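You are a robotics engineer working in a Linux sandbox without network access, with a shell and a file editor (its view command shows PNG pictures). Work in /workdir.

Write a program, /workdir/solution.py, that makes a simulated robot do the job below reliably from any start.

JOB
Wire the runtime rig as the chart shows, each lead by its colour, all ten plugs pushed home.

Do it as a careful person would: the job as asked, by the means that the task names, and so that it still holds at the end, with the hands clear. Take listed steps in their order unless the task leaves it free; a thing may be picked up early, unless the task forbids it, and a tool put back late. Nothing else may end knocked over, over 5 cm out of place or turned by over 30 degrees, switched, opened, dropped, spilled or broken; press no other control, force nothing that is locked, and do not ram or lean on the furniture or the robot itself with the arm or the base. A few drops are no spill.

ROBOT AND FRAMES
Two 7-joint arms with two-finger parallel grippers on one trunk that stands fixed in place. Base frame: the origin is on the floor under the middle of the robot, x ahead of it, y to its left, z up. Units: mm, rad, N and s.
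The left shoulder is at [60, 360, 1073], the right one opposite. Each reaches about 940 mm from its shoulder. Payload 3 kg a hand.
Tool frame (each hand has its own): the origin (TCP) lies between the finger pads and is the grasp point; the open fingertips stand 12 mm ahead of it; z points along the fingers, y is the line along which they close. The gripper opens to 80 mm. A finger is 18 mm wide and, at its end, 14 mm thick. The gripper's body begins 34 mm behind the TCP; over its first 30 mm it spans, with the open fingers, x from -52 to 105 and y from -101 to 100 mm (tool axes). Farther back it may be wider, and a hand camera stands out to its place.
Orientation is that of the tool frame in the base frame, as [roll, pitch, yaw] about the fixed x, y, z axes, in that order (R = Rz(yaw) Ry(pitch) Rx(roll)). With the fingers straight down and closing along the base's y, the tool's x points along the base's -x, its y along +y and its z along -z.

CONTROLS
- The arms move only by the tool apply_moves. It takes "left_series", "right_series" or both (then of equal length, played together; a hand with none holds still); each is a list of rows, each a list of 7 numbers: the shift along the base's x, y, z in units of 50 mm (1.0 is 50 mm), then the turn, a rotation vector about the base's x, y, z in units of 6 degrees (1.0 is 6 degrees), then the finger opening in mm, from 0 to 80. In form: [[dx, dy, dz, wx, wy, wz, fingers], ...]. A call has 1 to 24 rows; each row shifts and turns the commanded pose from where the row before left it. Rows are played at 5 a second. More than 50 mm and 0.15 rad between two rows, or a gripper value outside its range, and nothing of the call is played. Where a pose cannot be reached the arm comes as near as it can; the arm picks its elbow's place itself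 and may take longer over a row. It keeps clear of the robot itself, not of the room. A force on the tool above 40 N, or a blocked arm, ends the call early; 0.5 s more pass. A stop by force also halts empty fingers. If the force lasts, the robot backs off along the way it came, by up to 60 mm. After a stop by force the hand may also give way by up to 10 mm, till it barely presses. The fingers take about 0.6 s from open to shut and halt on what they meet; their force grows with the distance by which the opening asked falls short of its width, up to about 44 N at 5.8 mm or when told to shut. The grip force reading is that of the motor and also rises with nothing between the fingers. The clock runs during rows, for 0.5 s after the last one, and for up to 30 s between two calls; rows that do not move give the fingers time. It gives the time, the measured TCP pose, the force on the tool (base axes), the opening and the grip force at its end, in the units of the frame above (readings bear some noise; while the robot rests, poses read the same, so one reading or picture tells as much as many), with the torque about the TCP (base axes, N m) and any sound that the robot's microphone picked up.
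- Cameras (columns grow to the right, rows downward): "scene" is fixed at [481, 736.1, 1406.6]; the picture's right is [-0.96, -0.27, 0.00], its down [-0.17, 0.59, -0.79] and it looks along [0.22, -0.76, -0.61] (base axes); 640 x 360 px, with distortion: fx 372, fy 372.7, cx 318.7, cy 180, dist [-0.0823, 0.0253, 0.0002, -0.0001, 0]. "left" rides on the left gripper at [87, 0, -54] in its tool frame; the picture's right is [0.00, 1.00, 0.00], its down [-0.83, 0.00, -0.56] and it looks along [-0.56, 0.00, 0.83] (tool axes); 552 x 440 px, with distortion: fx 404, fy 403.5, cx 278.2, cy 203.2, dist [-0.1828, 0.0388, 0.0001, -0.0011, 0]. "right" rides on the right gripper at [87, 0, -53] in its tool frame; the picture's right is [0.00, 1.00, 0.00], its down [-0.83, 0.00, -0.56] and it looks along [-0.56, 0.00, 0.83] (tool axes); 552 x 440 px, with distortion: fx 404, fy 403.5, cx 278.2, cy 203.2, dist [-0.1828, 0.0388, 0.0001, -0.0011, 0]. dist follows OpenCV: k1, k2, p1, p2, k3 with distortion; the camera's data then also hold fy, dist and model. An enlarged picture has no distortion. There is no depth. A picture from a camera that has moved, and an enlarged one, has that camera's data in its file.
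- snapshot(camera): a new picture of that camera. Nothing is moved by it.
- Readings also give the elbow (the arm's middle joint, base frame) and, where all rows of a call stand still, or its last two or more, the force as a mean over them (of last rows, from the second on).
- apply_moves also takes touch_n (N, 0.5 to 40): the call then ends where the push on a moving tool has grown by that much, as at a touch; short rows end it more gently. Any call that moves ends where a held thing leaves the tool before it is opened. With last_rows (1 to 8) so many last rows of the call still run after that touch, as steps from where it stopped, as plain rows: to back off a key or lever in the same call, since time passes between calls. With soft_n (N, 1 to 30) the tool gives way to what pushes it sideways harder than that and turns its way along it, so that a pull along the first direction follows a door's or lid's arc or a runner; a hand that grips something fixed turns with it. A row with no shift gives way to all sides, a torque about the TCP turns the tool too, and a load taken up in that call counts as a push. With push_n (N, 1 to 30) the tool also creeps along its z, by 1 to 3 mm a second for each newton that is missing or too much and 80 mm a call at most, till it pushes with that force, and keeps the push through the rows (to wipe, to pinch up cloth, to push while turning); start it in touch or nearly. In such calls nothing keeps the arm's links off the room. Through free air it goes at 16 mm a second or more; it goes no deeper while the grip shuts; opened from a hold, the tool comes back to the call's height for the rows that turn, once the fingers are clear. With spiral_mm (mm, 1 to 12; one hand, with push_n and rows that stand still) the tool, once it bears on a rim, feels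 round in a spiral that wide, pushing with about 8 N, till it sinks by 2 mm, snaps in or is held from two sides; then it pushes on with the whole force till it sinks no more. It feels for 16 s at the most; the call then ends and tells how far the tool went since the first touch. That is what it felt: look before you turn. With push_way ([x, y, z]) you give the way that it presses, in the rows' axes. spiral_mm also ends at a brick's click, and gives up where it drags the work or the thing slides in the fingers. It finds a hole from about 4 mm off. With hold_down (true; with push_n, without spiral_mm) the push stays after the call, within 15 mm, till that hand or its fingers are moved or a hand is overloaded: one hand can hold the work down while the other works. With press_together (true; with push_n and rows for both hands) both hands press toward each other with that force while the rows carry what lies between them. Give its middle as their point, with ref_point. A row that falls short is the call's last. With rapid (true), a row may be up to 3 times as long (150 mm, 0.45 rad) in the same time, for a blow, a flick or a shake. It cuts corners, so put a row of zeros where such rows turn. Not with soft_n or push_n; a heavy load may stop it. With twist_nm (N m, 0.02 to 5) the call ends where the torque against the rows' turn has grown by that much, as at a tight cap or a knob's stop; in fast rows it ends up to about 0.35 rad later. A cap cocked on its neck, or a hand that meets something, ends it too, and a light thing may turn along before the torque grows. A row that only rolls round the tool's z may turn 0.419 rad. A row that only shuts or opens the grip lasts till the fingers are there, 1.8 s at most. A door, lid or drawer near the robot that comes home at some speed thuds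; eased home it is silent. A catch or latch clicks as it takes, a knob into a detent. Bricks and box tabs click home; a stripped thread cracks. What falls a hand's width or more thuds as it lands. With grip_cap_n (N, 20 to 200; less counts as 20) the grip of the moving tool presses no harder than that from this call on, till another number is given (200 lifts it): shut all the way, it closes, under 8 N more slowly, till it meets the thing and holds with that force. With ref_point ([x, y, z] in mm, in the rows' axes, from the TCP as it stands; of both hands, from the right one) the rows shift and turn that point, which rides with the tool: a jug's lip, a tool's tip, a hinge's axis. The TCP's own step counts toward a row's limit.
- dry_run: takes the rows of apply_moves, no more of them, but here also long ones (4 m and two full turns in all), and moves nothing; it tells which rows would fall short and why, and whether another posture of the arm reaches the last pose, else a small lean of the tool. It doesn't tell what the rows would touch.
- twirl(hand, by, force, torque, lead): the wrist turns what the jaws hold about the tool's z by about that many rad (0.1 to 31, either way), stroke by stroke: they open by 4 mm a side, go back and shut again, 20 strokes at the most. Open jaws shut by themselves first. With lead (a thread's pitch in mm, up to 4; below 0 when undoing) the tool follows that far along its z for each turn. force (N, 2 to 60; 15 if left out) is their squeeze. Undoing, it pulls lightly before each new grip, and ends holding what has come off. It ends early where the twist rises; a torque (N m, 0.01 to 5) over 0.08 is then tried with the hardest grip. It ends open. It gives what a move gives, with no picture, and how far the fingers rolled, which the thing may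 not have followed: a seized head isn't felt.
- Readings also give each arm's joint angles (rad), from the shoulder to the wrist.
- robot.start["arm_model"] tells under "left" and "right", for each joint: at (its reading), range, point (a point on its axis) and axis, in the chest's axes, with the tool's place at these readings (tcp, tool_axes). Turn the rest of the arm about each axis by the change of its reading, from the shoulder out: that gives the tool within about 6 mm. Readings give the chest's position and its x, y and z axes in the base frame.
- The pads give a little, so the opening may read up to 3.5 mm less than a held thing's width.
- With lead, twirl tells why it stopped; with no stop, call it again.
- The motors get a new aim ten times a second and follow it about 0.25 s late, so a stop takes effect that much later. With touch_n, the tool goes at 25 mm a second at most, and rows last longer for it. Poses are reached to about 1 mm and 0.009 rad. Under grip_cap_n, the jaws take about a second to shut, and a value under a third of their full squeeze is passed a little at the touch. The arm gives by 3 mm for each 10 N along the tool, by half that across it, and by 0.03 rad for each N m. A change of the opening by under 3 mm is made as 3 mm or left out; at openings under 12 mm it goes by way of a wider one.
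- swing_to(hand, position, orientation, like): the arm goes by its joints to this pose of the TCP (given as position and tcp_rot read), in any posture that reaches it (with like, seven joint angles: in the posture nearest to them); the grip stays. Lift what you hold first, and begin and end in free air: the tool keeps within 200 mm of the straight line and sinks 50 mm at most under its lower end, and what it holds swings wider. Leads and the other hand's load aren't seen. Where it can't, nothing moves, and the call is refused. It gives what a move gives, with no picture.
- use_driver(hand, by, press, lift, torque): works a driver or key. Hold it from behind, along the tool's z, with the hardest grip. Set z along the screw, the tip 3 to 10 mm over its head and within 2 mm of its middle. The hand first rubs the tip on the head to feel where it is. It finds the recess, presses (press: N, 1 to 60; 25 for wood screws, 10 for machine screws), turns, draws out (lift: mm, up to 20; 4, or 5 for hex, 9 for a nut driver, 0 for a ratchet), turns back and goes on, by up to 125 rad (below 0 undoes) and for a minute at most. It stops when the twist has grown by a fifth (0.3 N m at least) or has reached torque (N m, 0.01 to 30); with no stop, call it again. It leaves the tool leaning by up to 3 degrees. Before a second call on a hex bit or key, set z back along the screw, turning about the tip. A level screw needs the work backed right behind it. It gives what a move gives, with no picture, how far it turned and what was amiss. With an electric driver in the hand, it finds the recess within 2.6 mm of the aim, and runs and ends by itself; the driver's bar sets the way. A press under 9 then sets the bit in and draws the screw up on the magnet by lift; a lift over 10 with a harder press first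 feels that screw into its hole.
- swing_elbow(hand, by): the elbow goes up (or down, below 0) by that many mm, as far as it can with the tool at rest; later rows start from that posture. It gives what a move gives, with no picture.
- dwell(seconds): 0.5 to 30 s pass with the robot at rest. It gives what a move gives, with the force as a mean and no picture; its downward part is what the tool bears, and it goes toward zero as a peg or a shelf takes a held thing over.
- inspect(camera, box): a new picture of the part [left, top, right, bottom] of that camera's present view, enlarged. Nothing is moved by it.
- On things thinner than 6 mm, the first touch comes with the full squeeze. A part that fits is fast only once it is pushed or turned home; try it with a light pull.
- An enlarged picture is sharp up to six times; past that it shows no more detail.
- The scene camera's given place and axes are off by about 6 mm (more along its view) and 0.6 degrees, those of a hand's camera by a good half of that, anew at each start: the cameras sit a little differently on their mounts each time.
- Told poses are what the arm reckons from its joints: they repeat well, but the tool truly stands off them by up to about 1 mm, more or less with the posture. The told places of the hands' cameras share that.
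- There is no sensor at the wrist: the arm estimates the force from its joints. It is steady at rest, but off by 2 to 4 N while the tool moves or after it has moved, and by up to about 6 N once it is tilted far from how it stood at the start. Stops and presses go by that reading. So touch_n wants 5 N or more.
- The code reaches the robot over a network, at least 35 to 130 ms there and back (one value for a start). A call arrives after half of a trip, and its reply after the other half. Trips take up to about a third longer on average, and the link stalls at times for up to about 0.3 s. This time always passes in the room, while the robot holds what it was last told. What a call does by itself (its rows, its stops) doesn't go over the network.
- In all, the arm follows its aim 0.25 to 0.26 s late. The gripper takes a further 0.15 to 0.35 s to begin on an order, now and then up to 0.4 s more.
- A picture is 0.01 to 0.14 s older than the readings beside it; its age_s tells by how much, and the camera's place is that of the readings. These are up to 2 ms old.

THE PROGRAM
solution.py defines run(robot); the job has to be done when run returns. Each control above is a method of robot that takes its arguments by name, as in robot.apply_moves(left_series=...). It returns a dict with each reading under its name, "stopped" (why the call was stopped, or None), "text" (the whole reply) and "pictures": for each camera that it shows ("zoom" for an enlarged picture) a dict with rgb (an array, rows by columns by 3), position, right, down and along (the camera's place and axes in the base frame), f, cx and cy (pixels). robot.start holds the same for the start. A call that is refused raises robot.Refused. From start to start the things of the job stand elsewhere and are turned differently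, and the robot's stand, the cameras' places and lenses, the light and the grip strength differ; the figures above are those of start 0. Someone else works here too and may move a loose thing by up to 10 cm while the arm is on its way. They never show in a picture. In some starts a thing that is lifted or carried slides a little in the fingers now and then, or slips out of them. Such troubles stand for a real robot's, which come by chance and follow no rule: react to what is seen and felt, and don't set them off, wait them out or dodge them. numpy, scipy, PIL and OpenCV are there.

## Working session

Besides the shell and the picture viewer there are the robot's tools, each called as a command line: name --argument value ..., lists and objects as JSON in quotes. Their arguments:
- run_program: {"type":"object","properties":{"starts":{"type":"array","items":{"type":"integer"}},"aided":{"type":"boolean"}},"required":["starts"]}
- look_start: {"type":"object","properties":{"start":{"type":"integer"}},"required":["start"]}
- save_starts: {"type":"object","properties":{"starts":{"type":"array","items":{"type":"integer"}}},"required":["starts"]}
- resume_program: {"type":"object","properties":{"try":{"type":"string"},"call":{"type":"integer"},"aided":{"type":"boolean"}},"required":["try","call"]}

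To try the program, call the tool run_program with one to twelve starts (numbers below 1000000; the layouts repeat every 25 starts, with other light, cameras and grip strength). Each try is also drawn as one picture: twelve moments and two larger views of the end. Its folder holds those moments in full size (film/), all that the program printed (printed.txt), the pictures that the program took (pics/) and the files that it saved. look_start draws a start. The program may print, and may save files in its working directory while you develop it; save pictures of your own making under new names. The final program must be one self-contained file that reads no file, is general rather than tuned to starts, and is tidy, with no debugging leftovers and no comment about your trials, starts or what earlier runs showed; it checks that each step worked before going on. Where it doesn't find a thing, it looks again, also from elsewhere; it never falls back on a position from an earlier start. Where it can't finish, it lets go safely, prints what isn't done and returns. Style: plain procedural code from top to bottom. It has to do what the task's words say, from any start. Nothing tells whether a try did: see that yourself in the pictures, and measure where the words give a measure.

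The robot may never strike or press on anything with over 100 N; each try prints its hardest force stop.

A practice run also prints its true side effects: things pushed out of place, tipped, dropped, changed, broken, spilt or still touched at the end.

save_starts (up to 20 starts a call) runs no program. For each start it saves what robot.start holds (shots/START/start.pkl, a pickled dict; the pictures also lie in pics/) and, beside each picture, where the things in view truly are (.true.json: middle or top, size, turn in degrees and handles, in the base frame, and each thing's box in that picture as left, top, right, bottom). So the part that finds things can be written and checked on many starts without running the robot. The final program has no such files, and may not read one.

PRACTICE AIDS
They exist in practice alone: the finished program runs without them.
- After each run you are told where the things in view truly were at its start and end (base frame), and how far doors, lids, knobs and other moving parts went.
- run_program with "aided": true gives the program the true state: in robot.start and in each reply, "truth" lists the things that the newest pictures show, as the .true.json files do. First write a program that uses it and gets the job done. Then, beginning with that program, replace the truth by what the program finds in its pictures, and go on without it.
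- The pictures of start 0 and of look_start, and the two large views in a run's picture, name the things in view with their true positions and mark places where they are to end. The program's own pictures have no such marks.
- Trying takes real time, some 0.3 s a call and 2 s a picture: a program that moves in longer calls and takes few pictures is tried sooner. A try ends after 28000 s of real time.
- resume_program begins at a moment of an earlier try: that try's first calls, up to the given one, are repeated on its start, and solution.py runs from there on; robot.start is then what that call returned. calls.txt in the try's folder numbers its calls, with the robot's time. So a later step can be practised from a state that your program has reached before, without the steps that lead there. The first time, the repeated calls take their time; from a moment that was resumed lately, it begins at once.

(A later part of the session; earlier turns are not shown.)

run_program --starts '[301,302,303,304,306,308,310,311,313,315,321,322]'

```text
start 301: the program ran to its end; ended at 846 s after 602 calls; force stops 1, the hardest at 41 N; side effects: none; picture: runs/036_start301/film.png
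truly, at the start (base frame, mm): black lead middle [526.0, -21.0, 745.0]; black plug middle [616.0, 37.0, 746.0], turned -76.0 degrees; black plug middle [627.0, -30.0, 746.0], turned -74.0 degrees; red lead middle [526.0, 179.0, 743.0]; red plug middle [628.0, 197.0, 746.0], turned -98.0 degrees; red plug middle [619.0, 132.0, 746.0], turned -98.0 degrees; yellow lead middle [540.0, -101.0, 744.0]; yellow plug middle [638.0, -107.0, 746.0], turned -112.0 degrees; yellow plug middle [619.0, -168.0, 746.0], turned -113.0 degrees; green lead middle [527.0, -385.0, 743.0]; green plug middle [630.0, -386.0, 746.0], turned -110.0 degrees; green plug middle [608.0, -448.0, 746.0], turned -110.0 degrees; white lead middle [563.0, -214.0, 743.0]; white plug middle [665.0, -224.0, 746.0], turned -114.0 degrees; white plug middle [638.0, -284.0, 746.0], turned -114.0 degrees; runtime logger middle [774.0, -385.0, 795.0], turned -88.0 degrees
truly, at the end (base frame, mm): black lead middle [669.0, 29.0, 772.0]; black plug middle [715.0, 160.0, 782.0], turned -85.0 degrees; black plug middle [729.0, -34.0, 782.0], turned -90.0 degrees; red lead middle [630.0, 57.0, 761.0]; red plug middle [719.0, 104.0, 782.0], turned -86.0 degrees; red plug middle [729.0, 20.0, 782.0], turned -90.0 degrees; yellow lead middle [676.0, -109.0, 778.0]; yellow plug middle [726.0, -87.0, 782.0], turned -91.0 degrees; yellow plug middle [716.0, -178.0, 782.0], turned -86.0 degrees; green lead middle [616.0, -298.0, 770.0]; green plug middle [722.0, -232.0, 782.0], turned -86.0 degrees; green plug middle [677.0, -386.0, 782.0], turned -78.0 degrees; white lead middle [647.0, -327.0, 778.0]; white plug middle [727.0, -286.0, 782.0], turned -86.0 degrees; white plug middle [688.0, -440.0, 782.0],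 turned -80.0 degrees; fume fan middle [850.0, 430.0, 845.0], turned 180.0 degrees

start 302: the program ran to its end; ended at 681 s after 573 calls; force stops 0; side effects: none; picture: runs/036_start302/film.png
truly, at the start (base frame, mm): black lead middle [634.0, 113.0, 745.0]; black plug middle [732.0, 156.0, 746.0], turned -86.0 degrees; black plug middle [731.0, 90.0, 746.0], turned -83.0 degrees; red lead middle [526.0, 191.0, 742.0]; red plug middle [618.0, 240.0, 746.0], turned -81.0 degrees; red plug middle [628.0, 175.0, 746.0], turned -81.0 degrees; yellow lead middle [573.0, 54.0, 744.0]; yellow plug middle [670.0, 32.0, 747.0], turned -124.0 degrees; yellow plug middle [644.0, -16.0, 746.0], turned -115.0 degrees; green lead middle [600.0, -235.0, 743.0]; green plug middle [699.0, -207.0, 746.0], turned -93.0 degrees; green plug middle [695.0, -273.0, 746.0], turned -93.0 degrees; white lead middle [585.0, -119.0, 743.0]; white plug middle [686.0, -103.0, 746.0], turned -100.0 degrees; white plug middle [675.0, -168.0, 746.0], turned -100.0 degrees; runtime logger middle [850.0, -232.0, 795.0], turned -90.0 degrees
truly, at the end (base frame, mm): black lead middle [681.0, 199.0, 770.0]; black plug middle [756.0, 303.0, 782.0], turned -80.0 degrees; black plug middle [779.0, 118.0, 782.0], turned -90.0 degrees; red lead middle [676.0, 199.0, 765.0]; red plug middle [765.0, 248.0, 782.0], turned -82.0 degrees; red plug middle [778.0, 172.0, 782.0], turned -90.0 degrees; yellow lead middle [683.0, 31.0, 762.0]; yellow plug middle [774.0, 64.0, 782.0], turned -90.0 degrees; yellow plug middle [775.0, -13.0, 782.0], turned -90.0 degrees; green lead middle [689.0, -148.0, 765.0]; green plug middle [777.0, -67.0, 782.0], turned -90.0 degrees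; green plug middle [778.0, -204.0, 782.0], turned -91.0 degrees; white lead middle [689.0, -180.0, 762.0]; white plug middle [777.0, -121.0, 782.0], turned -90.0 degrees; white plug middle [778.0, -260.0, 782.0], turned -91.0 degrees; bench supply middle [857.0, 291.0, 795.0], turned -81.0 degrees

start 303: the program ran to its end; ended at 606 s after 509 calls; force stops 0; side effects: none; picture: runs/036_start303/film.png
truly, at the start (base frame, mm): black lead middle [475.0, 88.0, 743.0]; black plug middle [578.0, 105.0, 746.0], turned -99.0 degrees; black plug middle [567.0, 40.0, 746.0], turned -99.0 degrees; red lead middle [484.0, 208.0, 743.0]; red plug middle [588.0, 210.0, 746.0], turned -107.0 degrees; red plug middle [568.0, 147.0, 746.0], turned -107.0 degrees; yellow lead middle [456.0, -81.0, 744.0]; yellow plug middle [538.0, -23.0, 746.0], turned -71.0 degrees; yellow plug middle [555.0, -78.0, 747.0], turned -72.0 degrees; green lead middle [456.0, -277.0, 743.0]; green plug middle [558.0, -286.0, 746.0], turned -114.0 degrees; green plug middle [532.0, -346.0, 746.0], turned -113.0 degrees; white lead middle [474.0, -138.0, 744.0]; white plug middle [573.0, -159.0, 746.0], turned -120.0 degrees; white plug middle [545.0, -211.0, 746.0], turned -119.0 degrees; runtime logger middle [713.0, -333.0, 795.0], turned -90.0 degrees
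truly, at the end (base frame, mm): black lead middle [593.0, 113.0, 768.0]; black plug middle [677.0, 211.0, 782.0], turned -90.0 degrees; black plug middle [679.0, 18.0, 782.0], turned -90.0 degrees; red lead middle [582.0, 114.0, 764.0]; red plug middle [678.0, 155.0, 782.0], turned -90.0 degrees; red plug middle [678.0, 72.0, 782.0], turned -90.0 degrees; yellow lead middle [582.0, -70.0, 763.0]; yellow plug middle [676.0, -36.0, 781.0], turned -91.0 degrees; yellow plug middle [674.0, -107.0, 782.0], turned -92.0 degrees; green lead middle [585.0, -232.0, 766.0]; green plug middle [675.0, -161.0, 781.0], turned -93.0 degrees; green plug middle [677.0, -305.0, 782.0], turned -90.0 degrees; white lead middle [585.0, -282.0, 765.0]; white plug middle [674.0, -215.0, 782.0], turned -92.0 degrees; white plug middle [677.0, -361.0, 782.0], turned -91.0 degrees; fume fan middle [800.0, 480.0, 845.0], turned 180.0 degrees

start 304: the program ran to its end; ended at 655 s after 541 calls; force stops 0; side effects: none; picture: runs/036_start304/film.png
truly, at the start (base frame, mm): black lead middle [613.0, 57.0, 743.0]; black plug middle [703.0, 109.0, 746.0], turned -78.0 degrees; black plug middle [716.0, 45.0, 746.0], turned -78.0 degrees; red lead middle [632.0, 227.0, 743.0]; red plug middle [733.0, 252.0, 746.0], turned -94.0 degrees; red plug middle [727.0, 186.0, 746.0], turned -94.0 degrees; yellow lead middle [588.0, -103.0, 743.0]; yellow plug middle [676.0, -54.0, 746.0], turned -80.0 degrees; yellow plug middle [688.0, -119.0, 746.0], turned -80.0 degrees; green lead middle [555.0, -311.0, 743.0]; green plug middle [657.0, -323.0, 746.0], turned -115.0 degrees; green plug middle [629.0, -383.0, 746.0], turned -115.0 degrees; white lead middle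 [644.0, -259.0, 743.0]; white plug middle [738.0, -217.0, 746.0], turned -84.0 degrees; white plug middle [744.0, -283.0, 746.0], turned -84.0 degrees; runtime logger middle [850.0, -332.0, 795.0], turned -90.0 degrees
truly, at the end (base frame, mm): black lead middle [692.0, 114.0, 768.0]; black plug middle [778.0, 210.0, 782.0], turned -89.0 degrees; black plug middle [779.0, 22.0, 782.0], turned -90.0 degrees; red lead middle [681.0, 115.0, 764.0]; red plug middle [777.0, 155.0, 782.0], turned -90.0 degrees; red plug middle [778.0, 76.0, 782.0], turned -90.0 degrees; yellow lead middle [682.0, -72.0, 765.0]; yellow plug middle [775.0, -32.0, 782.0], turned -91.0 degrees; yellow plug middle [775.0, -113.0, 782.0], turned -90.0 degrees; green lead middle [688.0, -247.0, 763.0]; green plug middle [776.0, -167.0, 782.0], turned -90.0 degrees; green plug middle [777.0, -305.0, 782.0], turned -90.0 degrees; white lead middle [693.0, -270.0, 764.0]; white plug middle [777.0, -221.0, 782.0], turned -90.0 degrees; white plug middle [778.0, -360.0, 782.0], turned -90.0 degrees; fume fan rotor middle [900.0, 484.0, 862.0], turned to 0.0 degrees (shut 0.0, open 360.0)
truly, parts that move: fume fan rotor turns from 0 (shut) to 360 (open) degrees: 0 at the start, 0 to 0 on the way, 0 at the end

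start 306: the program ran to its end; ended at 678 s after 527 calls; force stops 0; side effects: none; picture: runs/036_start306/film.png
truly, at the start (base frame, mm): black lead middle [611.0, 108.0, 743.0]; black plug middle [714.0, 121.0, 746.0], turned -102.0 degrees; black plug middle [701.0, 56.0, 746.0], turned -102.0 degrees; red lead middle [572.0, 195.0, 744.0]; red plug middle [674.0, 175.0, 746.0], turned -120.0 degrees; red plug middle [640.0, 116.0, 747.0], turned -120.0 degrees; yellow lead middle [557.0, -43.0, 744.0]; yellow plug middle [647.0, 5.0, 746.0], turned -78.0 degrees; yellow plug middle [655.0, -53.0, 746.0], turned -78.0 degrees; green lead middle [578.0, -308.0, 743.0]; green plug middle [653.0, -238.0, 746.0], turned -65.0 degrees; green plug middle [680.0, -298.0, 746.0], turned -65.0 degrees; white lead middle [630.0, -53.0, 743.0]; white plug middle [723.0, -12.0, 746.0], turned -85.0 degrees; white plug middle [729.0, -78.0, 746.0], turned -84.0 degrees; runtime logger middle [846.0, -287.0, 795.0], turned -90.0 degrees
truly, at the end (base frame, mm): black lead middle [694.0, 170.0, 770.0]; black plug middle [778.0, 261.0, 782.0], turned -90.0 degrees; black plug middle [778.0, 67.0, 782.0], turned -90.0 degrees; red lead middle [682.0, 163.0, 763.0]; red plug middle [777.0, 205.0, 782.0], turned -90.0 degrees; red plug middle [779.0, 121.0, 782.0], turned -90.0 degrees; yellow lead middle [682.0, -25.0, 767.0]; yellow plug middle [775.0, 13.0, 783.0], turned -89.0 degrees; yellow plug middle [775.0, -63.0, 782.0], turned -91.0 degrees; green lead middle [689.0, -203.0, 767.0]; green plug middle [777.0, -117.0, 782.0], turned -90.0 degrees; green plug middle [778.0, -259.0, 782.0], turned -90.0 degrees; white lead middle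 [689.0, -232.0, 764.0]; white plug middle [777.0, -171.0, 782.0], turned -90.0 degrees; white plug middle [777.0, -315.0, 782.0], turned -91.0 degrees; fume fan middle [900.0, 530.0, 845.0], turned 180.0 degrees

start 308: the program ran to its end; ended at 707 s after 561 calls; force stops 0; side effects: none; picture: runs/036_start308/film.png
truly, at the start (base frame, mm): black lead middle [471.0, 122.0, 743.0]; black plug middle [558.0, 178.0, 746.0], turned -76.0 degrees; black plug middle [574.0, 114.0, 746.0], turned -76.0 degrees; red lead middle [474.0, 304.0, 743.0]; red plug middle [578.0, 300.0, 746.0], turned -111.0 degrees; red plug middle [554.0, 238.0, 746.0], turned -111.0 degrees; yellow lead middle [514.0, 15.0, 743.0]; yellow plug middle [604.0, 61.0, 746.0], turned -82.0 degrees; yellow plug middle [613.0, -4.0, 746.0], turned -82.0 degrees; green lead middle [470.0, -251.0, 743.0]; green plug middle [543.0, -179.0, 746.0], turned -64.0 degrees; green plug middle [572.0, -239.0, 746.0], turned -64.0 degrees; white lead middle [408.0, 38.0, 741.0]; white plug middle [510.0, 27.0, 746.0], turned -116.0 degrees; white plug middle [482.0, -33.0, 746.0], turned -115.0 degrees; runtime logger middle [750.0, -232.0, 795.0], turned -90.0 degrees
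truly, at the end (base frame, mm): black lead middle [592.0, 215.0, 768.0]; black plug middle [677.0, 311.0, 782.0], turned -90.0 degrees; black plug middle [678.0, 121.0, 782.0], turned -90.0 degrees; red lead middle [582.0, 214.0, 764.0]; red plug middle [677.0, 255.0, 782.0], turned -90.0 degrees; red plug middle [678.0, 175.0, 782.0], turned -90.0 degrees; yellow lead middle [582.0, 26.0, 764.0]; yellow plug middle [675.0, 66.0, 782.0], turned -90.0 degrees; yellow plug middle [676.0, -12.0, 782.0], turned -91.0 degrees; green lead middle [588.0, -127.0, 768.0]; green plug middle [677.0, -66.0, 782.0], turned -90.0 degrees; green plug middle [678.0, -203.0, 782.0], turned -90.0 degrees; white lead middle [586.0, -189.0, 764.0]; white plug middle [677.0, -120.0, 782.0], turned -90.0 degrees; white plug middle [677.0, -259.0, 782.0], turned -91.0 degrees; bench supply middle [775.0, 283.0, 795.0], turned -90.0 degrees

start 310: the program ran to its end; ended at 1919 s after 1445 calls; force stops 0; side effects: none; picture: runs/036_start310/film.png
truly, at the start (base frame, mm): black lead middle [485.0, 182.0, 743.0]; black plug middle [589.0, 185.0, 746.0], turned -107.0 degrees; black plug middle [569.0, 122.0, 746.0], turned -107.0 degrees; red lead middle [489.0, 307.0, 743.0]; red plug middle [593.0, 301.0, 746.0], turned -112.0 degrees; red plug middle [568.0, 239.0, 746.0], turned -112.0 degrees; yellow lead middle [521.0, -8.0, 743.0]; yellow plug middle [613.0, 32.0, 746.0], turned -85.0 degrees; yellow plug middle [618.0, -33.0, 746.0], turned -85.0 degrees; green lead middle [518.0, -179.0, 743.0]; green plug middle [620.0, -192.0, 746.0], turned -116.0 degrees; green plug middle [591.0, -251.0, 746.0], turned -116.0 degrees; white lead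 middle [446.0, -102.0, 743.0]; white plug middle [540.0, -61.0, 746.0], turned -85.0 degrees; white plug middle [546.0, -126.0, 746.0], turned -87.0 degrees; runtime logger middle [750.0, -232.0, 795.0], turned -90.0 degrees
truly, at the end (base frame, mm): black lead middle [593.0, 213.0, 767.0]; black plug middle [677.0, 311.0, 782.0], turned -90.0 degrees; black plug middle [678.0, 119.0, 782.0], turned -90.0 degrees; red lead middle [583.0, 214.0, 763.0]; red plug middle [678.0, 255.0, 782.0], turned -90.0 degrees; red plug middle [679.0, 173.0, 782.0], turned -90.0 degrees; yellow lead middle [581.0, 26.0, 763.0]; yellow plug middle [675.0, 64.0, 782.0], turned -89.0 degrees; yellow plug middle [674.0, -13.0, 781.0], turned -90.0 degrees; green lead middle [565.0, -155.0, 756.0]; green plug middle [622.0, -49.0, 746.0], turned -67.0 degrees; green plug middle [678.0, -204.0, 782.0], turned -90.0 degrees; white lead middle [585.0, -190.0, 765.0]; white plug middle [676.0, -121.0, 782.0], turned -90.0 degrees; white plug middle [677.0, -260.0, 782.0], turned -90.0 degrees; bench supply middle [775.0, 283.0, 795.0], turned -90.0 degrees
Not done: the green lead is not plugged into LUX on the sphere.

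start 311: the program ran to its end; ended at 706 s after 575 calls; force stops 0; side effects: none; picture: runs/036_start311/film.png
truly, at the start (base frame, mm): black lead middle [636.0, 125.0, 743.0]; black plug middle [735.0, 162.0, 746.0], turned -84.0 degrees; black plug middle [734.0, 99.0, 746.0], turned -87.0 degrees; red lead middle [559.0, 343.0, 743.0]; red plug middle [660.0, 320.0, 746.0], turned -121.0 degrees; red plug middle [626.0, 263.0, 746.0], turned -121.0 degrees; yellow lead middle [603.0, 49.0, 743.0]; yellow plug middle [700.0, 45.0, 746.0], turned -111.0 degrees; yellow plug middle [687.0, -9.0, 746.0], turned -109.0 degrees; green lead middle [534.0, -152.0, 743.0]; green plug middle [625.0, -104.0, 746.0], turned -81.0 degrees; green plug middle [636.0, -169.0, 746.0], turned -81.0 degrees; white lead middle [634.0, -100.0, 743.0]; white plug middle [732.0, -69.0, 746.0], turned -91.0 degrees; white plug middle [730.0, -135.0, 746.0], turned -91.0 degrees; runtime logger middle [816.0, -233.0, 795.0], turned -89.0 degrees
truly, at the end (base frame, mm): black lead middle [684.0, 214.0, 769.0]; black plug middle [759.0, 307.0, 782.0], turned -90.0 degrees; black plug middle [778.0, 118.0, 782.0], turned -91.0 degrees; red lead middle [673.0, 205.0, 762.0]; red plug middle [759.0, 251.0, 782.0], turned -90.0 degrees; red plug middle [778.0, 172.0, 782.0], turned -90.0 degrees; yellow lead middle [681.0, 26.0, 763.0]; yellow plug middle [773.0, 64.0, 782.0], turned -90.0 degrees; yellow plug middle [775.0, -12.0, 781.0], turned -90.0 degrees; green lead middle [686.0, -138.0, 767.0]; green plug middle [777.0, -66.0, 782.0], turned -90.0 degrees; green plug middle [778.0, -204.0, 782.0], turned -89.0 degrees; white lead middle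 [685.0, -191.0, 765.0]; white plug middle [777.0, -120.0, 782.0], turned -90.0 degrees; white plug middle [776.0, -260.0, 782.0], turned -90.0 degrees; scrap tray middle [635.0, 675.0, 773.0], turned -90.0 degrees

start 313: the program ran to its end; ended at 1325 s after 864 calls; force stops 0; side effects: none; picture: runs/036_start313/film.png
truly, at the start (base frame, mm): black lead middle [573.0, 101.0, 743.0]; black plug middle [672.0, 133.0, 746.0], turned -91.0 degrees; black plug middle [671.0, 67.0, 746.0], turned -91.0 degrees; red lead middle [504.0, 188.0, 743.0]; red plug middle [589.0, 248.0, 746.0], turned -74.0 degrees; red plug middle [608.0, 184.0, 746.0], turned -74.0 degrees; yellow lead middle [558.0, 6.0, 744.0]; yellow plug middle [657.0, 28.0, 746.0], turned -100.0 degrees; yellow plug middle [645.0, -37.0, 746.0], turned -100.0 degrees; green lead middle [547.0, -272.0, 743.0]; green plug middle [635.0, -219.0, 746.0], turned -78.0 degrees; green plug middle [649.0, -283.0, 746.0], turned -78.0 degrees; white lead middle [452.0, -19.0, 741.0]; white plug middle [554.0, -24.0, 746.0], turned -112.0 degrees; white plug middle [530.0, -86.0, 746.0], turned -112.0 degrees; bench supply middle [825.0, 233.0, 795.0], turned -90.0 degrees
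truly, at the end (base frame, mm): black lead middle [645.0, 172.0, 771.0]; black plug middle [728.0, 261.0, 782.0], turned -90.0 degrees; black plug middle [727.0, 67.0, 782.0], turned -90.0 degrees; red lead middle [632.0, 163.0, 763.0]; red plug middle [728.0, 205.0, 782.0], turned -90.0 degrees; red plug middle [726.0, 121.0, 782.0], turned -90.0 degrees; yellow lead middle [633.0, -31.0, 766.0]; yellow plug middle [725.0, 13.0, 782.0], turned -90.0 degrees; yellow plug middle [724.0, -63.0, 782.0], turned -90.0 degrees; green lead middle [636.0, -190.0, 764.0]; green plug middle [727.0, -117.0, 782.0], turned -90.0 degrees; green plug middle [728.0, -253.0, 782.0], turned -91.0 degrees; white lead middle [637.0, -232.0, 763.0]; white plug middle [726.0, -171.0, 782.0], turned -90.0 degrees; white plug middle [727.0, -309.0, 782.0], turned -91.0 degrees; fume fan rotor middle [850.0, 534.0, 862.0], turned to 0.0 degrees (shut 0.0, open 360.0)
truly, parts that move: fume fan rotor turns from 0 (shut) to 360 (open) degrees: 0 at the start, 0 to 0 on the way, 0 at the end

start 315: the program ran to its end; ended at 579 s after 460 calls; force stops 0; side effects: none; picture: runs/036_start315/film.png
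truly, at the start (base frame, mm): black lead middle [605.0, 44.0, 743.0]; black plug middle [707.0, 65.0, 746.0], turned -97.0 degrees; black plug middle [698.0, 0.0, 746.0], turned -97.0 degrees; red lead middle [612.0, 139.0, 743.0]; red plug middle [698.0, 197.0, 746.0], turned -75.0 degrees; red plug middle [716.0, 133.0, 746.0], turned -75.0 degrees; yellow lead middle [609.0, -145.0, 743.0]; yellow plug middle [696.0, -95.0, 746.0], turned -79.0 degrees; yellow plug middle [708.0, -159.0, 746.0], turned -79.0 degrees; green lead middle [570.0, -345.0, 743.0]; green plug middle [671.0, -327.0, 746.0], turned -99.0 degrees; green plug middle [661.0, -392.0, 746.0], turned -99.0 degrees; white lead middle [522.0, -137.0, 743.0]; white plug middle [625.0, -132.0, 746.0], turned -106.0 degrees; white plug middle [607.0, -195.0, 746.0], turned -106.0 degrees; runtime logger middle [850.0, -382.0, 795.0], turned -90.0 degrees
truly, at the end (base frame, mm): black lead middle [693.0, 63.0, 768.0]; black plug middle [778.0, 161.0, 782.0], turned -89.0 degrees; black plug middle [778.0, -32.0, 782.0], turned -90.0 degrees; red lead middle [682.0, 63.0, 764.0]; red plug middle [778.0, 105.0, 782.0], turned -90.0 degrees; red plug middle [778.0, 22.0, 782.0], turned -90.0 degrees; yellow lead middle [682.0, -125.0, 764.0]; yellow plug middle [775.0, -86.0, 782.0], turned -90.0 degrees; yellow plug middle [775.0, -163.0, 782.0], turned -90.0 degrees; green lead middle [685.0, -287.0, 766.0]; green plug middle [776.0, -217.0, 782.0], turned -90.0 degrees; green plug middle [778.0, -354.0, 782.0], turned -90.0 degrees; white lead middle [686.0, -341.0, 764.0]; white plug middle [777.0, -271.0, 782.0], turned -90.0 degrees; white plug middle [778.0, -410.0, 782.0], turned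 -90.0 degrees; alcohol bottle middle [825.0, 515.0, 830.0], turned -80.0 degrees

start 321: the program ran to its end; ended at 643 s after 562 calls; force stops 0; side effects: none; picture: runs/036_start321/film.png
truly, at the start (base frame, mm): black lead middle [527.0, 207.0, 743.0]; black plug middle [631.0, 208.0, 746.0], turned -108.0 degrees; black plug middle [610.0, 145.0, 746.0], turned -108.0 degrees; red lead middle [556.0, 349.0, 743.0]; red plug middle [660.0, 355.0, 746.0], turned -105.0 degrees; red plug middle [643.0, 292.0, 746.0], turned -105.0 degrees; yellow lead middle [528.0, -19.0, 743.0]; yellow plug middle [609.0, 41.0, 746.0], turned -73.0 degrees; yellow plug middle [629.0, -23.0, 746.0], turned -73.0 degrees; green lead middle [528.0, -289.0, 743.0]; green plug middle [590.0, -208.0, 746.0], turned -56.0 degrees; green plug middle [627.0, -263.0, 746.0], turned -56.0 degrees; white lead middle [590.0, -97.0, 743.0]; white plug middle [687.0, -63.0, 746.0], turned -89.0 degrees; white plug middle [688.0, -129.0, 746.0], turned -89.0 degrees; bench supply middle [825.0, 283.0, 795.0], turned -90.0 degrees
truly, at the end (base frame, mm): black lead middle [644.0, 213.0, 767.0]; black plug middle [727.0, 311.0, 782.0], turned -90.0 degrees; black plug middle [728.0, 117.0, 782.0], turned -90.0 degrees; red lead middle [632.0, 213.0, 763.0]; red plug middle [728.0, 255.0, 782.0], turned -90.0 degrees; red plug middle [727.0, 171.0, 782.0], turned -90.0 degrees; yellow lead middle [632.0, 24.0, 764.0]; yellow plug middle [726.0, 63.0, 782.0], turned -90.0 degrees; yellow plug middle [725.0, -13.0, 782.0], turned -90.0 degrees; green lead middle [639.0, -151.0, 764.0]; green plug middle [727.0, -68.0, 782.0], turned -89.0 degrees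; green plug middle [728.0, -205.0, 782.0], turned -90.0 degrees; white lead middle [641.0, -180.0, 760.0]; white plug middle [728.0, -121.0, 782.0], turned -90.0 degrees; white plug middle [728.0, -260.0, 782.0], turned -91.0 degrees; bench supply middle [825.0, 283.0, 795.0], turned -90.0 degrees

start 322: the program ran to its end; ended at 543 s after 457 calls; force stops 0; side effects: none; picture: runs/036_start322/film.png
truly, at the start (base frame, mm): black lead middle [612.0, 84.0, 743.0]; black plug middle [716.0, 88.0, 746.0], turned -107.0 degrees; black plug middle [697.0, 24.0, 746.0], turned -107.0 degrees; red lead middle [615.0, 214.0, 743.0]; red plug middle [719.0, 222.0, 746.0], turned -104.0 degrees; red plug middle [703.0, 158.0, 746.0], turned -104.0 degrees; yellow lead middle [643.0, -97.0, 743.0]; yellow plug middle [734.0, -56.0, 746.0], turned -82.0 degrees; yellow plug middle [743.0, -122.0, 746.0], turned -82.0 degrees; green lead middle [567.0, -323.0, 743.0]; green plug middle [668.0, -305.0, 746.0], turned -99.0 degrees; green plug middle [658.0, -370.0, 746.0], turned -99.0 degrees; white lead middle [563.0, -207.0, 743.0]; white plug middle [639.0, -137.0, 746.0], turned -66.0 degrees; white plug middle [665.0, -198.0, 746.0], turned -66.0 degrees; bench supply middle [872.0, 191.0, 795.0], turned -87.0 degrees
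truly, at the end (base frame, mm): black lead middle [691.0, 112.0, 768.0]; black plug middle [773.0, 214.0, 782.0], turned -86.0 degrees; black plug middle [779.0, 18.0, 782.0], turned -90.0 degrees; red lead middle [682.0, 112.0, 764.0]; red plug middle [776.0, 158.0, 782.0], turned -87.0 degrees; red plug middle [778.0, 72.0, 782.0], turned -90.0 degrees; yellow lead middle [682.0, -69.0, 765.0]; yellow plug middle [775.0, -36.0, 782.0], turned -90.0 degrees; yellow plug middle [775.0, -113.0, 782.0], turned -90.0 degrees; green lead middle [688.0, -249.0, 767.0]; green plug middle [777.0, -167.0, 782.0], turned -91.0 degrees; green plug middle [777.0, -304.0, 782.0], turned -90.0 degrees; white lead middle [688.0, -277.0, 765.0]; white plug middle [777.0, -221.0, 782.0], turned -90.0 degrees; white plug middle [778.0, -360.0, 782.0], turned -91.0 degrees; fume fan middle [900.0, 480.0, 845.0], turned 180.0 degrees
```

```bash
cd /workdir; python3 ev.py '036*'; python3 t59.py '036*' | grep -E "<<<|^[0-9]+$" | cut -c1-110
```

```text
036:301 r r b b y Ry(271) Ty(284) Ry~(304) Sy?X(311) Sy< <y w w g Rg~(496) Tg(507) Tg*(517) *?X(523) Tg(538) Rg~(551) ~<g 
036:302 Sb r r b <b y Ty(240) <y Sg w X(367) X(383) Tw(401) Tw(420) <w g g 
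036:303 r r b b y y w Tw(363) w g Rg(458) g 
036:304 Sb Sb Sb r r b b y y w w g Rg~(461) Tg(476) Tg(495) <g 
036:306 Sb r <r b Tb(185) b Sw y y w Tw(361) w Tg(422) <g Tg(477) g 
036:308 r r b b y y w Tw(331) w Tg(395) <g Tg(460) Tg(479) Tg(499) g 
036:310 Sb r r b b y y Sg w w X(437) X(466) X(503) X(541) Sg X(613) Sg X(679) Tg(715) X(746) Tg(778) X(810) Tg(831) g X(891) Tg(907) Sg X(953) Tg(968) X(993) Tg(1024) Sg Sg Tg(1081) Sg Sg X(1151) Sg X(1195) Sg Sg Rg(1267) <X(1294) Sg Sg Tg(1350) Sg Tg(1387) X(1413) Sg
036:311 Sb Sb Sb r r b Tb(247) Tb(262) b y y w w Tg(463) <@g Tg(528) g 
036:313 Sb r r b Tb(161) <b y y Sg w w g Tg(420) Tg~(454) Tg(485) Tg(503) ?X(530) ?X(558) ?X(585) Sg?X(610) ?X(634) Sg?X(673) ?X(751) Tg(784) Tg(815) <g 
036:315 Sb r r b b y y w Tw(310) w Tg(366) <g Tg(415) <g 
036:321 r r b b y y w w #X(404) g g p
036:322 Sb r r b b y y w w g Sg< g 
40
301 300 Ry tilt 0.77 skew 0.0  span 0->0 depth 0->132 stop True F 4 moved 0 <<<
306 181 Tb tilt 0.0 skew 0.0  span 0->0 depth 0->214 stop True F 4 moved 1 <<<
311 259 Tb tilt 0.0 skew 0.0  span 0->0 depth 0->205 stop False F 9 moved 2 <<<
304 457 Rg tilt 0.77 skew 0.0 white span 152->178 depth 50->78 stop True F 5 moved 0 <<<
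303 455 Rg tilt 0.58 skew 0.0 white span 157->242 depth 53->120 stop False F 4 moved 6 <<<
313 416 Tg tilt 0.0 skew 0.0 white span 259->272 depth 151->157 stop True F 5 moved 1 <<<
301 535 Tg tilt 0.38 skew 0.0 white span 257->318 depth 133->155 stop False F 2 moved 17 <<<
313 157 Tb tilt 0.0 skew 0.0 red span 264->458 depth 154->240 stop True F 4 moved 1 <<<
```

```bash
cd /workdir && ls && ls src && wc -l src/* solution.py && cat rg.sh && python3 ev.py '036*'
```

```text
__pycache__
build.sh
cam.py
dev.py
e1.py
e2.py
e3.py
ed.py
ev.py
foot
kin.py
km.py
km2.py
lg.sh
lib0.py
lint.py
mm.py
mont.py
pics
ps.py
rg.sh
rs.sh
runs
shots
solution.py
src
st.py
start0
sv.py
t1.py
t10.py
t11.py
t12.py
t13.py
t14.py
t15.py
t16.py
t17.py
t18.py
t19.py
t2.py
t20.py
t21.py
t22.py
t23.py
t24.py
t25.py
t26.py
t27.py
t28.py
t28b.py
t29.py
t3.py
t30.py
t31.py
t32.py
t33.py
t34.py
t35.py
t36.py
t37.py
t38.py
t39.py
t4.py
t40.py
t41.py
t42.py
t43.py
t44.py
t45.py
t46.py
t47.py
t48.py
t49.py
t5.py
t50.py
t51.py
t52.py
t53.py
t54.py
t55.py
t56.py
t57.py
t58.py
t59.py
t6.py
t60.py
t7.py
t8.py
t9.py
t_cal.py
t_cal2.py
t_col.py
t_face.py
t_face2.py
t_kin.py
t_kin2.py
t_kin3.py
t_map.py
t_plug.py
tmp
0_head.py
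a_kin.py
b_arm.py
b_cam.py
c_box.py
d_plug.py
e_survey.py
f_grip.py
g_insert.py
h_main.py
   105 src/0_head.py
   107 src/a_kin.py
   180 src/b_arm.py
    77 src/b_cam.py
   202 src/c_box.py
   177 src/d_plug.py
   175 src/e_survey.py
   485 src/f_grip.py
   163 src/g_insert.py
   193 src/h_main.py
  1916 solution.py
  3780 total
#!/bin/bash
# rg.sh RUN FROM TO [width]: log lines of these calls
awk -v a=$2 -v b=$3 '{n=substr($1,2)+0} n>=a && n<=b' runs/$1/log.txt | grep -v checkpoint | sed -E "s/'thickness': \([^)]*\), //; s/'//g; s/False//g" | cut -c1-${4:-150}
036:301 r r b b y Ry(271) Ty(284) Ry~(304) Sy?X(311) Sy< <y w w g Rg~(496) Tg(507) Tg*(517) *?X(523) Tg(538) Rg~(551) ~<g 
036:302 Sb r r b <b y Ty(240) <y Sg w X(367) X(383) Tw(401) Tw(420) <w g g 
036:303 r r b b y y w Tw(363) w g Rg(458) g 
036:304 Sb Sb Sb r r b b y y w w g Rg~(461) Tg(476) Tg(495) <g 
036:306 Sb r <r b Tb(185) b Sw y y w Tw(361) w Tg(422) <g Tg(477) g 
036:308 r r b b y y w Tw(331) w Tg(395) <g Tg(460) Tg(479) Tg(499) g 
036:310 Sb r r b b y y Sg w w X(437) X(466) X(503) X(541) Sg X(613) Sg X(679) Tg(715) X(746) Tg(778) X(810) Tg(831) g X(891) Tg(907) Sg X(953) Tg(968) X(993) Tg(1024) Sg Sg Tg(1081) Sg Sg X(1151) Sg X(1195) Sg Sg Rg(1267) <X(1294) Sg Sg Tg(1350) Sg Tg(1387) X(1413) Sg
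036:311 Sb Sb Sb r r b Tb(247) Tb(262) b y y w w Tg(463) <@g Tg(528) g 
036:313 Sb r r b Tb(161) <b y y Sg w w g Tg(420) Tg~(454) Tg(485) Tg(503) ?X(530) ?X(558) ?X(585) Sg?X(610) ?X(634) Sg?X(673) ?X(751) Tg(784) Tg(815) <g 
036:315 Sb r r b b y y w Tw(310) w Tg(366) <g Tg(415) <g 
036:321 r r b b y y w w #X(404) g g p
036:322 Sb r r b b y y w w g Sg< g 
```

```bash
cd /workdir && ./rg.sh 036_start310 405 545 200
```

```text
[406] left [1.2, 1.3, -1.3]
[406] PLUGGED white (sphere, TEMP) 470.2
[415] seek green -221 [[616.4, -193.5, -12.3, 85.9], [575.9, -246.5, -8.1, 75.7]] true []
[415] plan green (sphere, LUX) 0.0 [[616.4, -193.5, -12.3, 85.9]] {tilt: 0.77, back: 23.0, skew: 0.0, opening: 23.5, cost: 0.03, roll: 0.0, hand: right}
[415] plan green (logger, CH 1) 5.2 [[575.9, -246.5, -8.1, 75.7]] None
[419] close [[615.5, -193.0, -12.5, 93.0], [615.4, -193.0, -12.6, 93.0]] true []
[419] replan {tilt: 0.77, back: 23.0, skew: 0.0, opening: 23.5, cost: 0.04, roll: 0.0, hand: right}
[422] down [-0.  0.5 -0.4] [-0.7, 1.8, -0.6] 
[424] shut 9.7 [-0.6, 1.7, -0.4] -0.2
[427] foreign 0.0 []
[432] foreign 0.0 []
[433] shoulder [ 22.9 -0.4 -10.2] true []
[433] socket (sphere, LUX) None [689.7 -68.2 -0.2] [] force [1.5, 1.6, -0.4]
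[437] MISS
[443] seek green -246 [[626.2, -65.5, 30.8, 88.0], [636.6, -289.6, -28.7, 86.4]] true []
[443] plan green (logger, CH 1) 0.0 [[636.6, -289.6, -28.7, 86.4]] None
[443] plan green (sphere, LUX) 3.7 [[626.2, -65.5, 30.8, 88.0]] {tilt: 0.77, back: 23.0, skew: -0.17, opening: 26.84, cost: 1.84, roll: 0.0, hand: right}
[450] close [[623.6, -66.8, 33.8, 87.3], [623.6, -66.8, 34.0, 87.3]] true []
[450] replan {tilt: 0.77, back: 23.0, skew: -0.17, opening: 26.84, cost: 1.76, roll: 0.0, hand: right}
[453] down [ 0.2 -0.  0.4] [-1.5, 1.9, -1.5] 
[455] shut 10.0 [-1.3, 1.8, -1.4] 0.3
[458] foreign 0.0 []
[461] foreign 0.0 []
[462] shoulder [ 23.3 -0.5 -10.7] true []
[462] socket (sphere, LUX) None [689.7 -68.2 -0.2] [] force [0.1, 2.5, 0.5]
[466] MISS
[473] seek green -290 [[655.1, -297.4, -34.6, 83.4]] true []
[481] seek green -200 [[625.8, -55.1, 38.0, 89.5], [655.9, -296.6, -35.0, 86.6]] true []
[481] plan green (logger, CH 1) 0.0 [[655.9, -296.6, -35.0, 86.6]] None
[481] plan green (sphere, LUX) 3.6 [[625.8, -55.1, 38.0, 89.5]] {tilt: 0.66, back: 20.0, skew: -0.35, opening: 30.76, cost: 5.23, roll: 0.0, hand: right}
[487] close [[623.1, -57.1, 39.7, 86.0], [623.0, -57.1, 39.9, 86.0]] true []
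[487] replan {tilt: 0.66, back: 23.0, skew: -0.35, opening: 30.76, cost: 8.94, roll: 0.0, hand: right}
[490] down [-0.  0.2 0.1] [-0.6, 2.5, 0.4] 
[492] shut 9.7 [-0.4, 2.3, 0.6] 0.3
[495] foreign 0.0 []
[498] foreign 0.0 []
[499] shoulder [ 25.3 -0.9 -10.8] true []
[499] socket (sphere, LUX) None [690. -67.6  0. ] [] force [0.4, 2.6, -0.8]
[503] MISS
[511] seek green -292 [[661.1, -291.7, -44.2, 80.7], [628.8, -68.0, 16.6, 54.8], [591.7, -239.1, -26.6, 55.7]] true []
[519] seek green -207 [[628.9, -67.8, 16.5, 75.7], [661.4, -292.1, -43.8, 73.2]] true []
[519] plan green (logger, CH 1) 0.0 [[661.1, -291.7, -44.2, 80.7]] None
[519] plan green (sphere, LUX) 4.4 [[628.9, -67.8, 16.5, 75.7]] {tilt: 0.56, back: 26.0, skew: 0.0, opening: 23.5, cost: 11.5, roll: 0.0, hand: right}
[525] close [[627.0, -66.9, 16.1, 92.6], [627.1, -66.8, 15.9, 92.5]] true []
[525] replan {tilt: 0.56, back: 23.0, skew: 0.0, opening: 23.5, cost: 11.43, roll: 0.0, hand: right}
[528] down [-0.6 0.4 0.4] [0.6, 3.6, 0.5] 
[530] shut 10.0 [0.6, 3.7, 0.5] 0.6
[533] foreign 0.0 []
[536] foreign 0.0 []
[537] shoulder [ 24.5 -0.4 -11. ] true []
[537] socket (sphere, LUX) None [689.9 -68.4 -0.2] [] force [-1.0, 2.5, 0.4]
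[541] MISS
```

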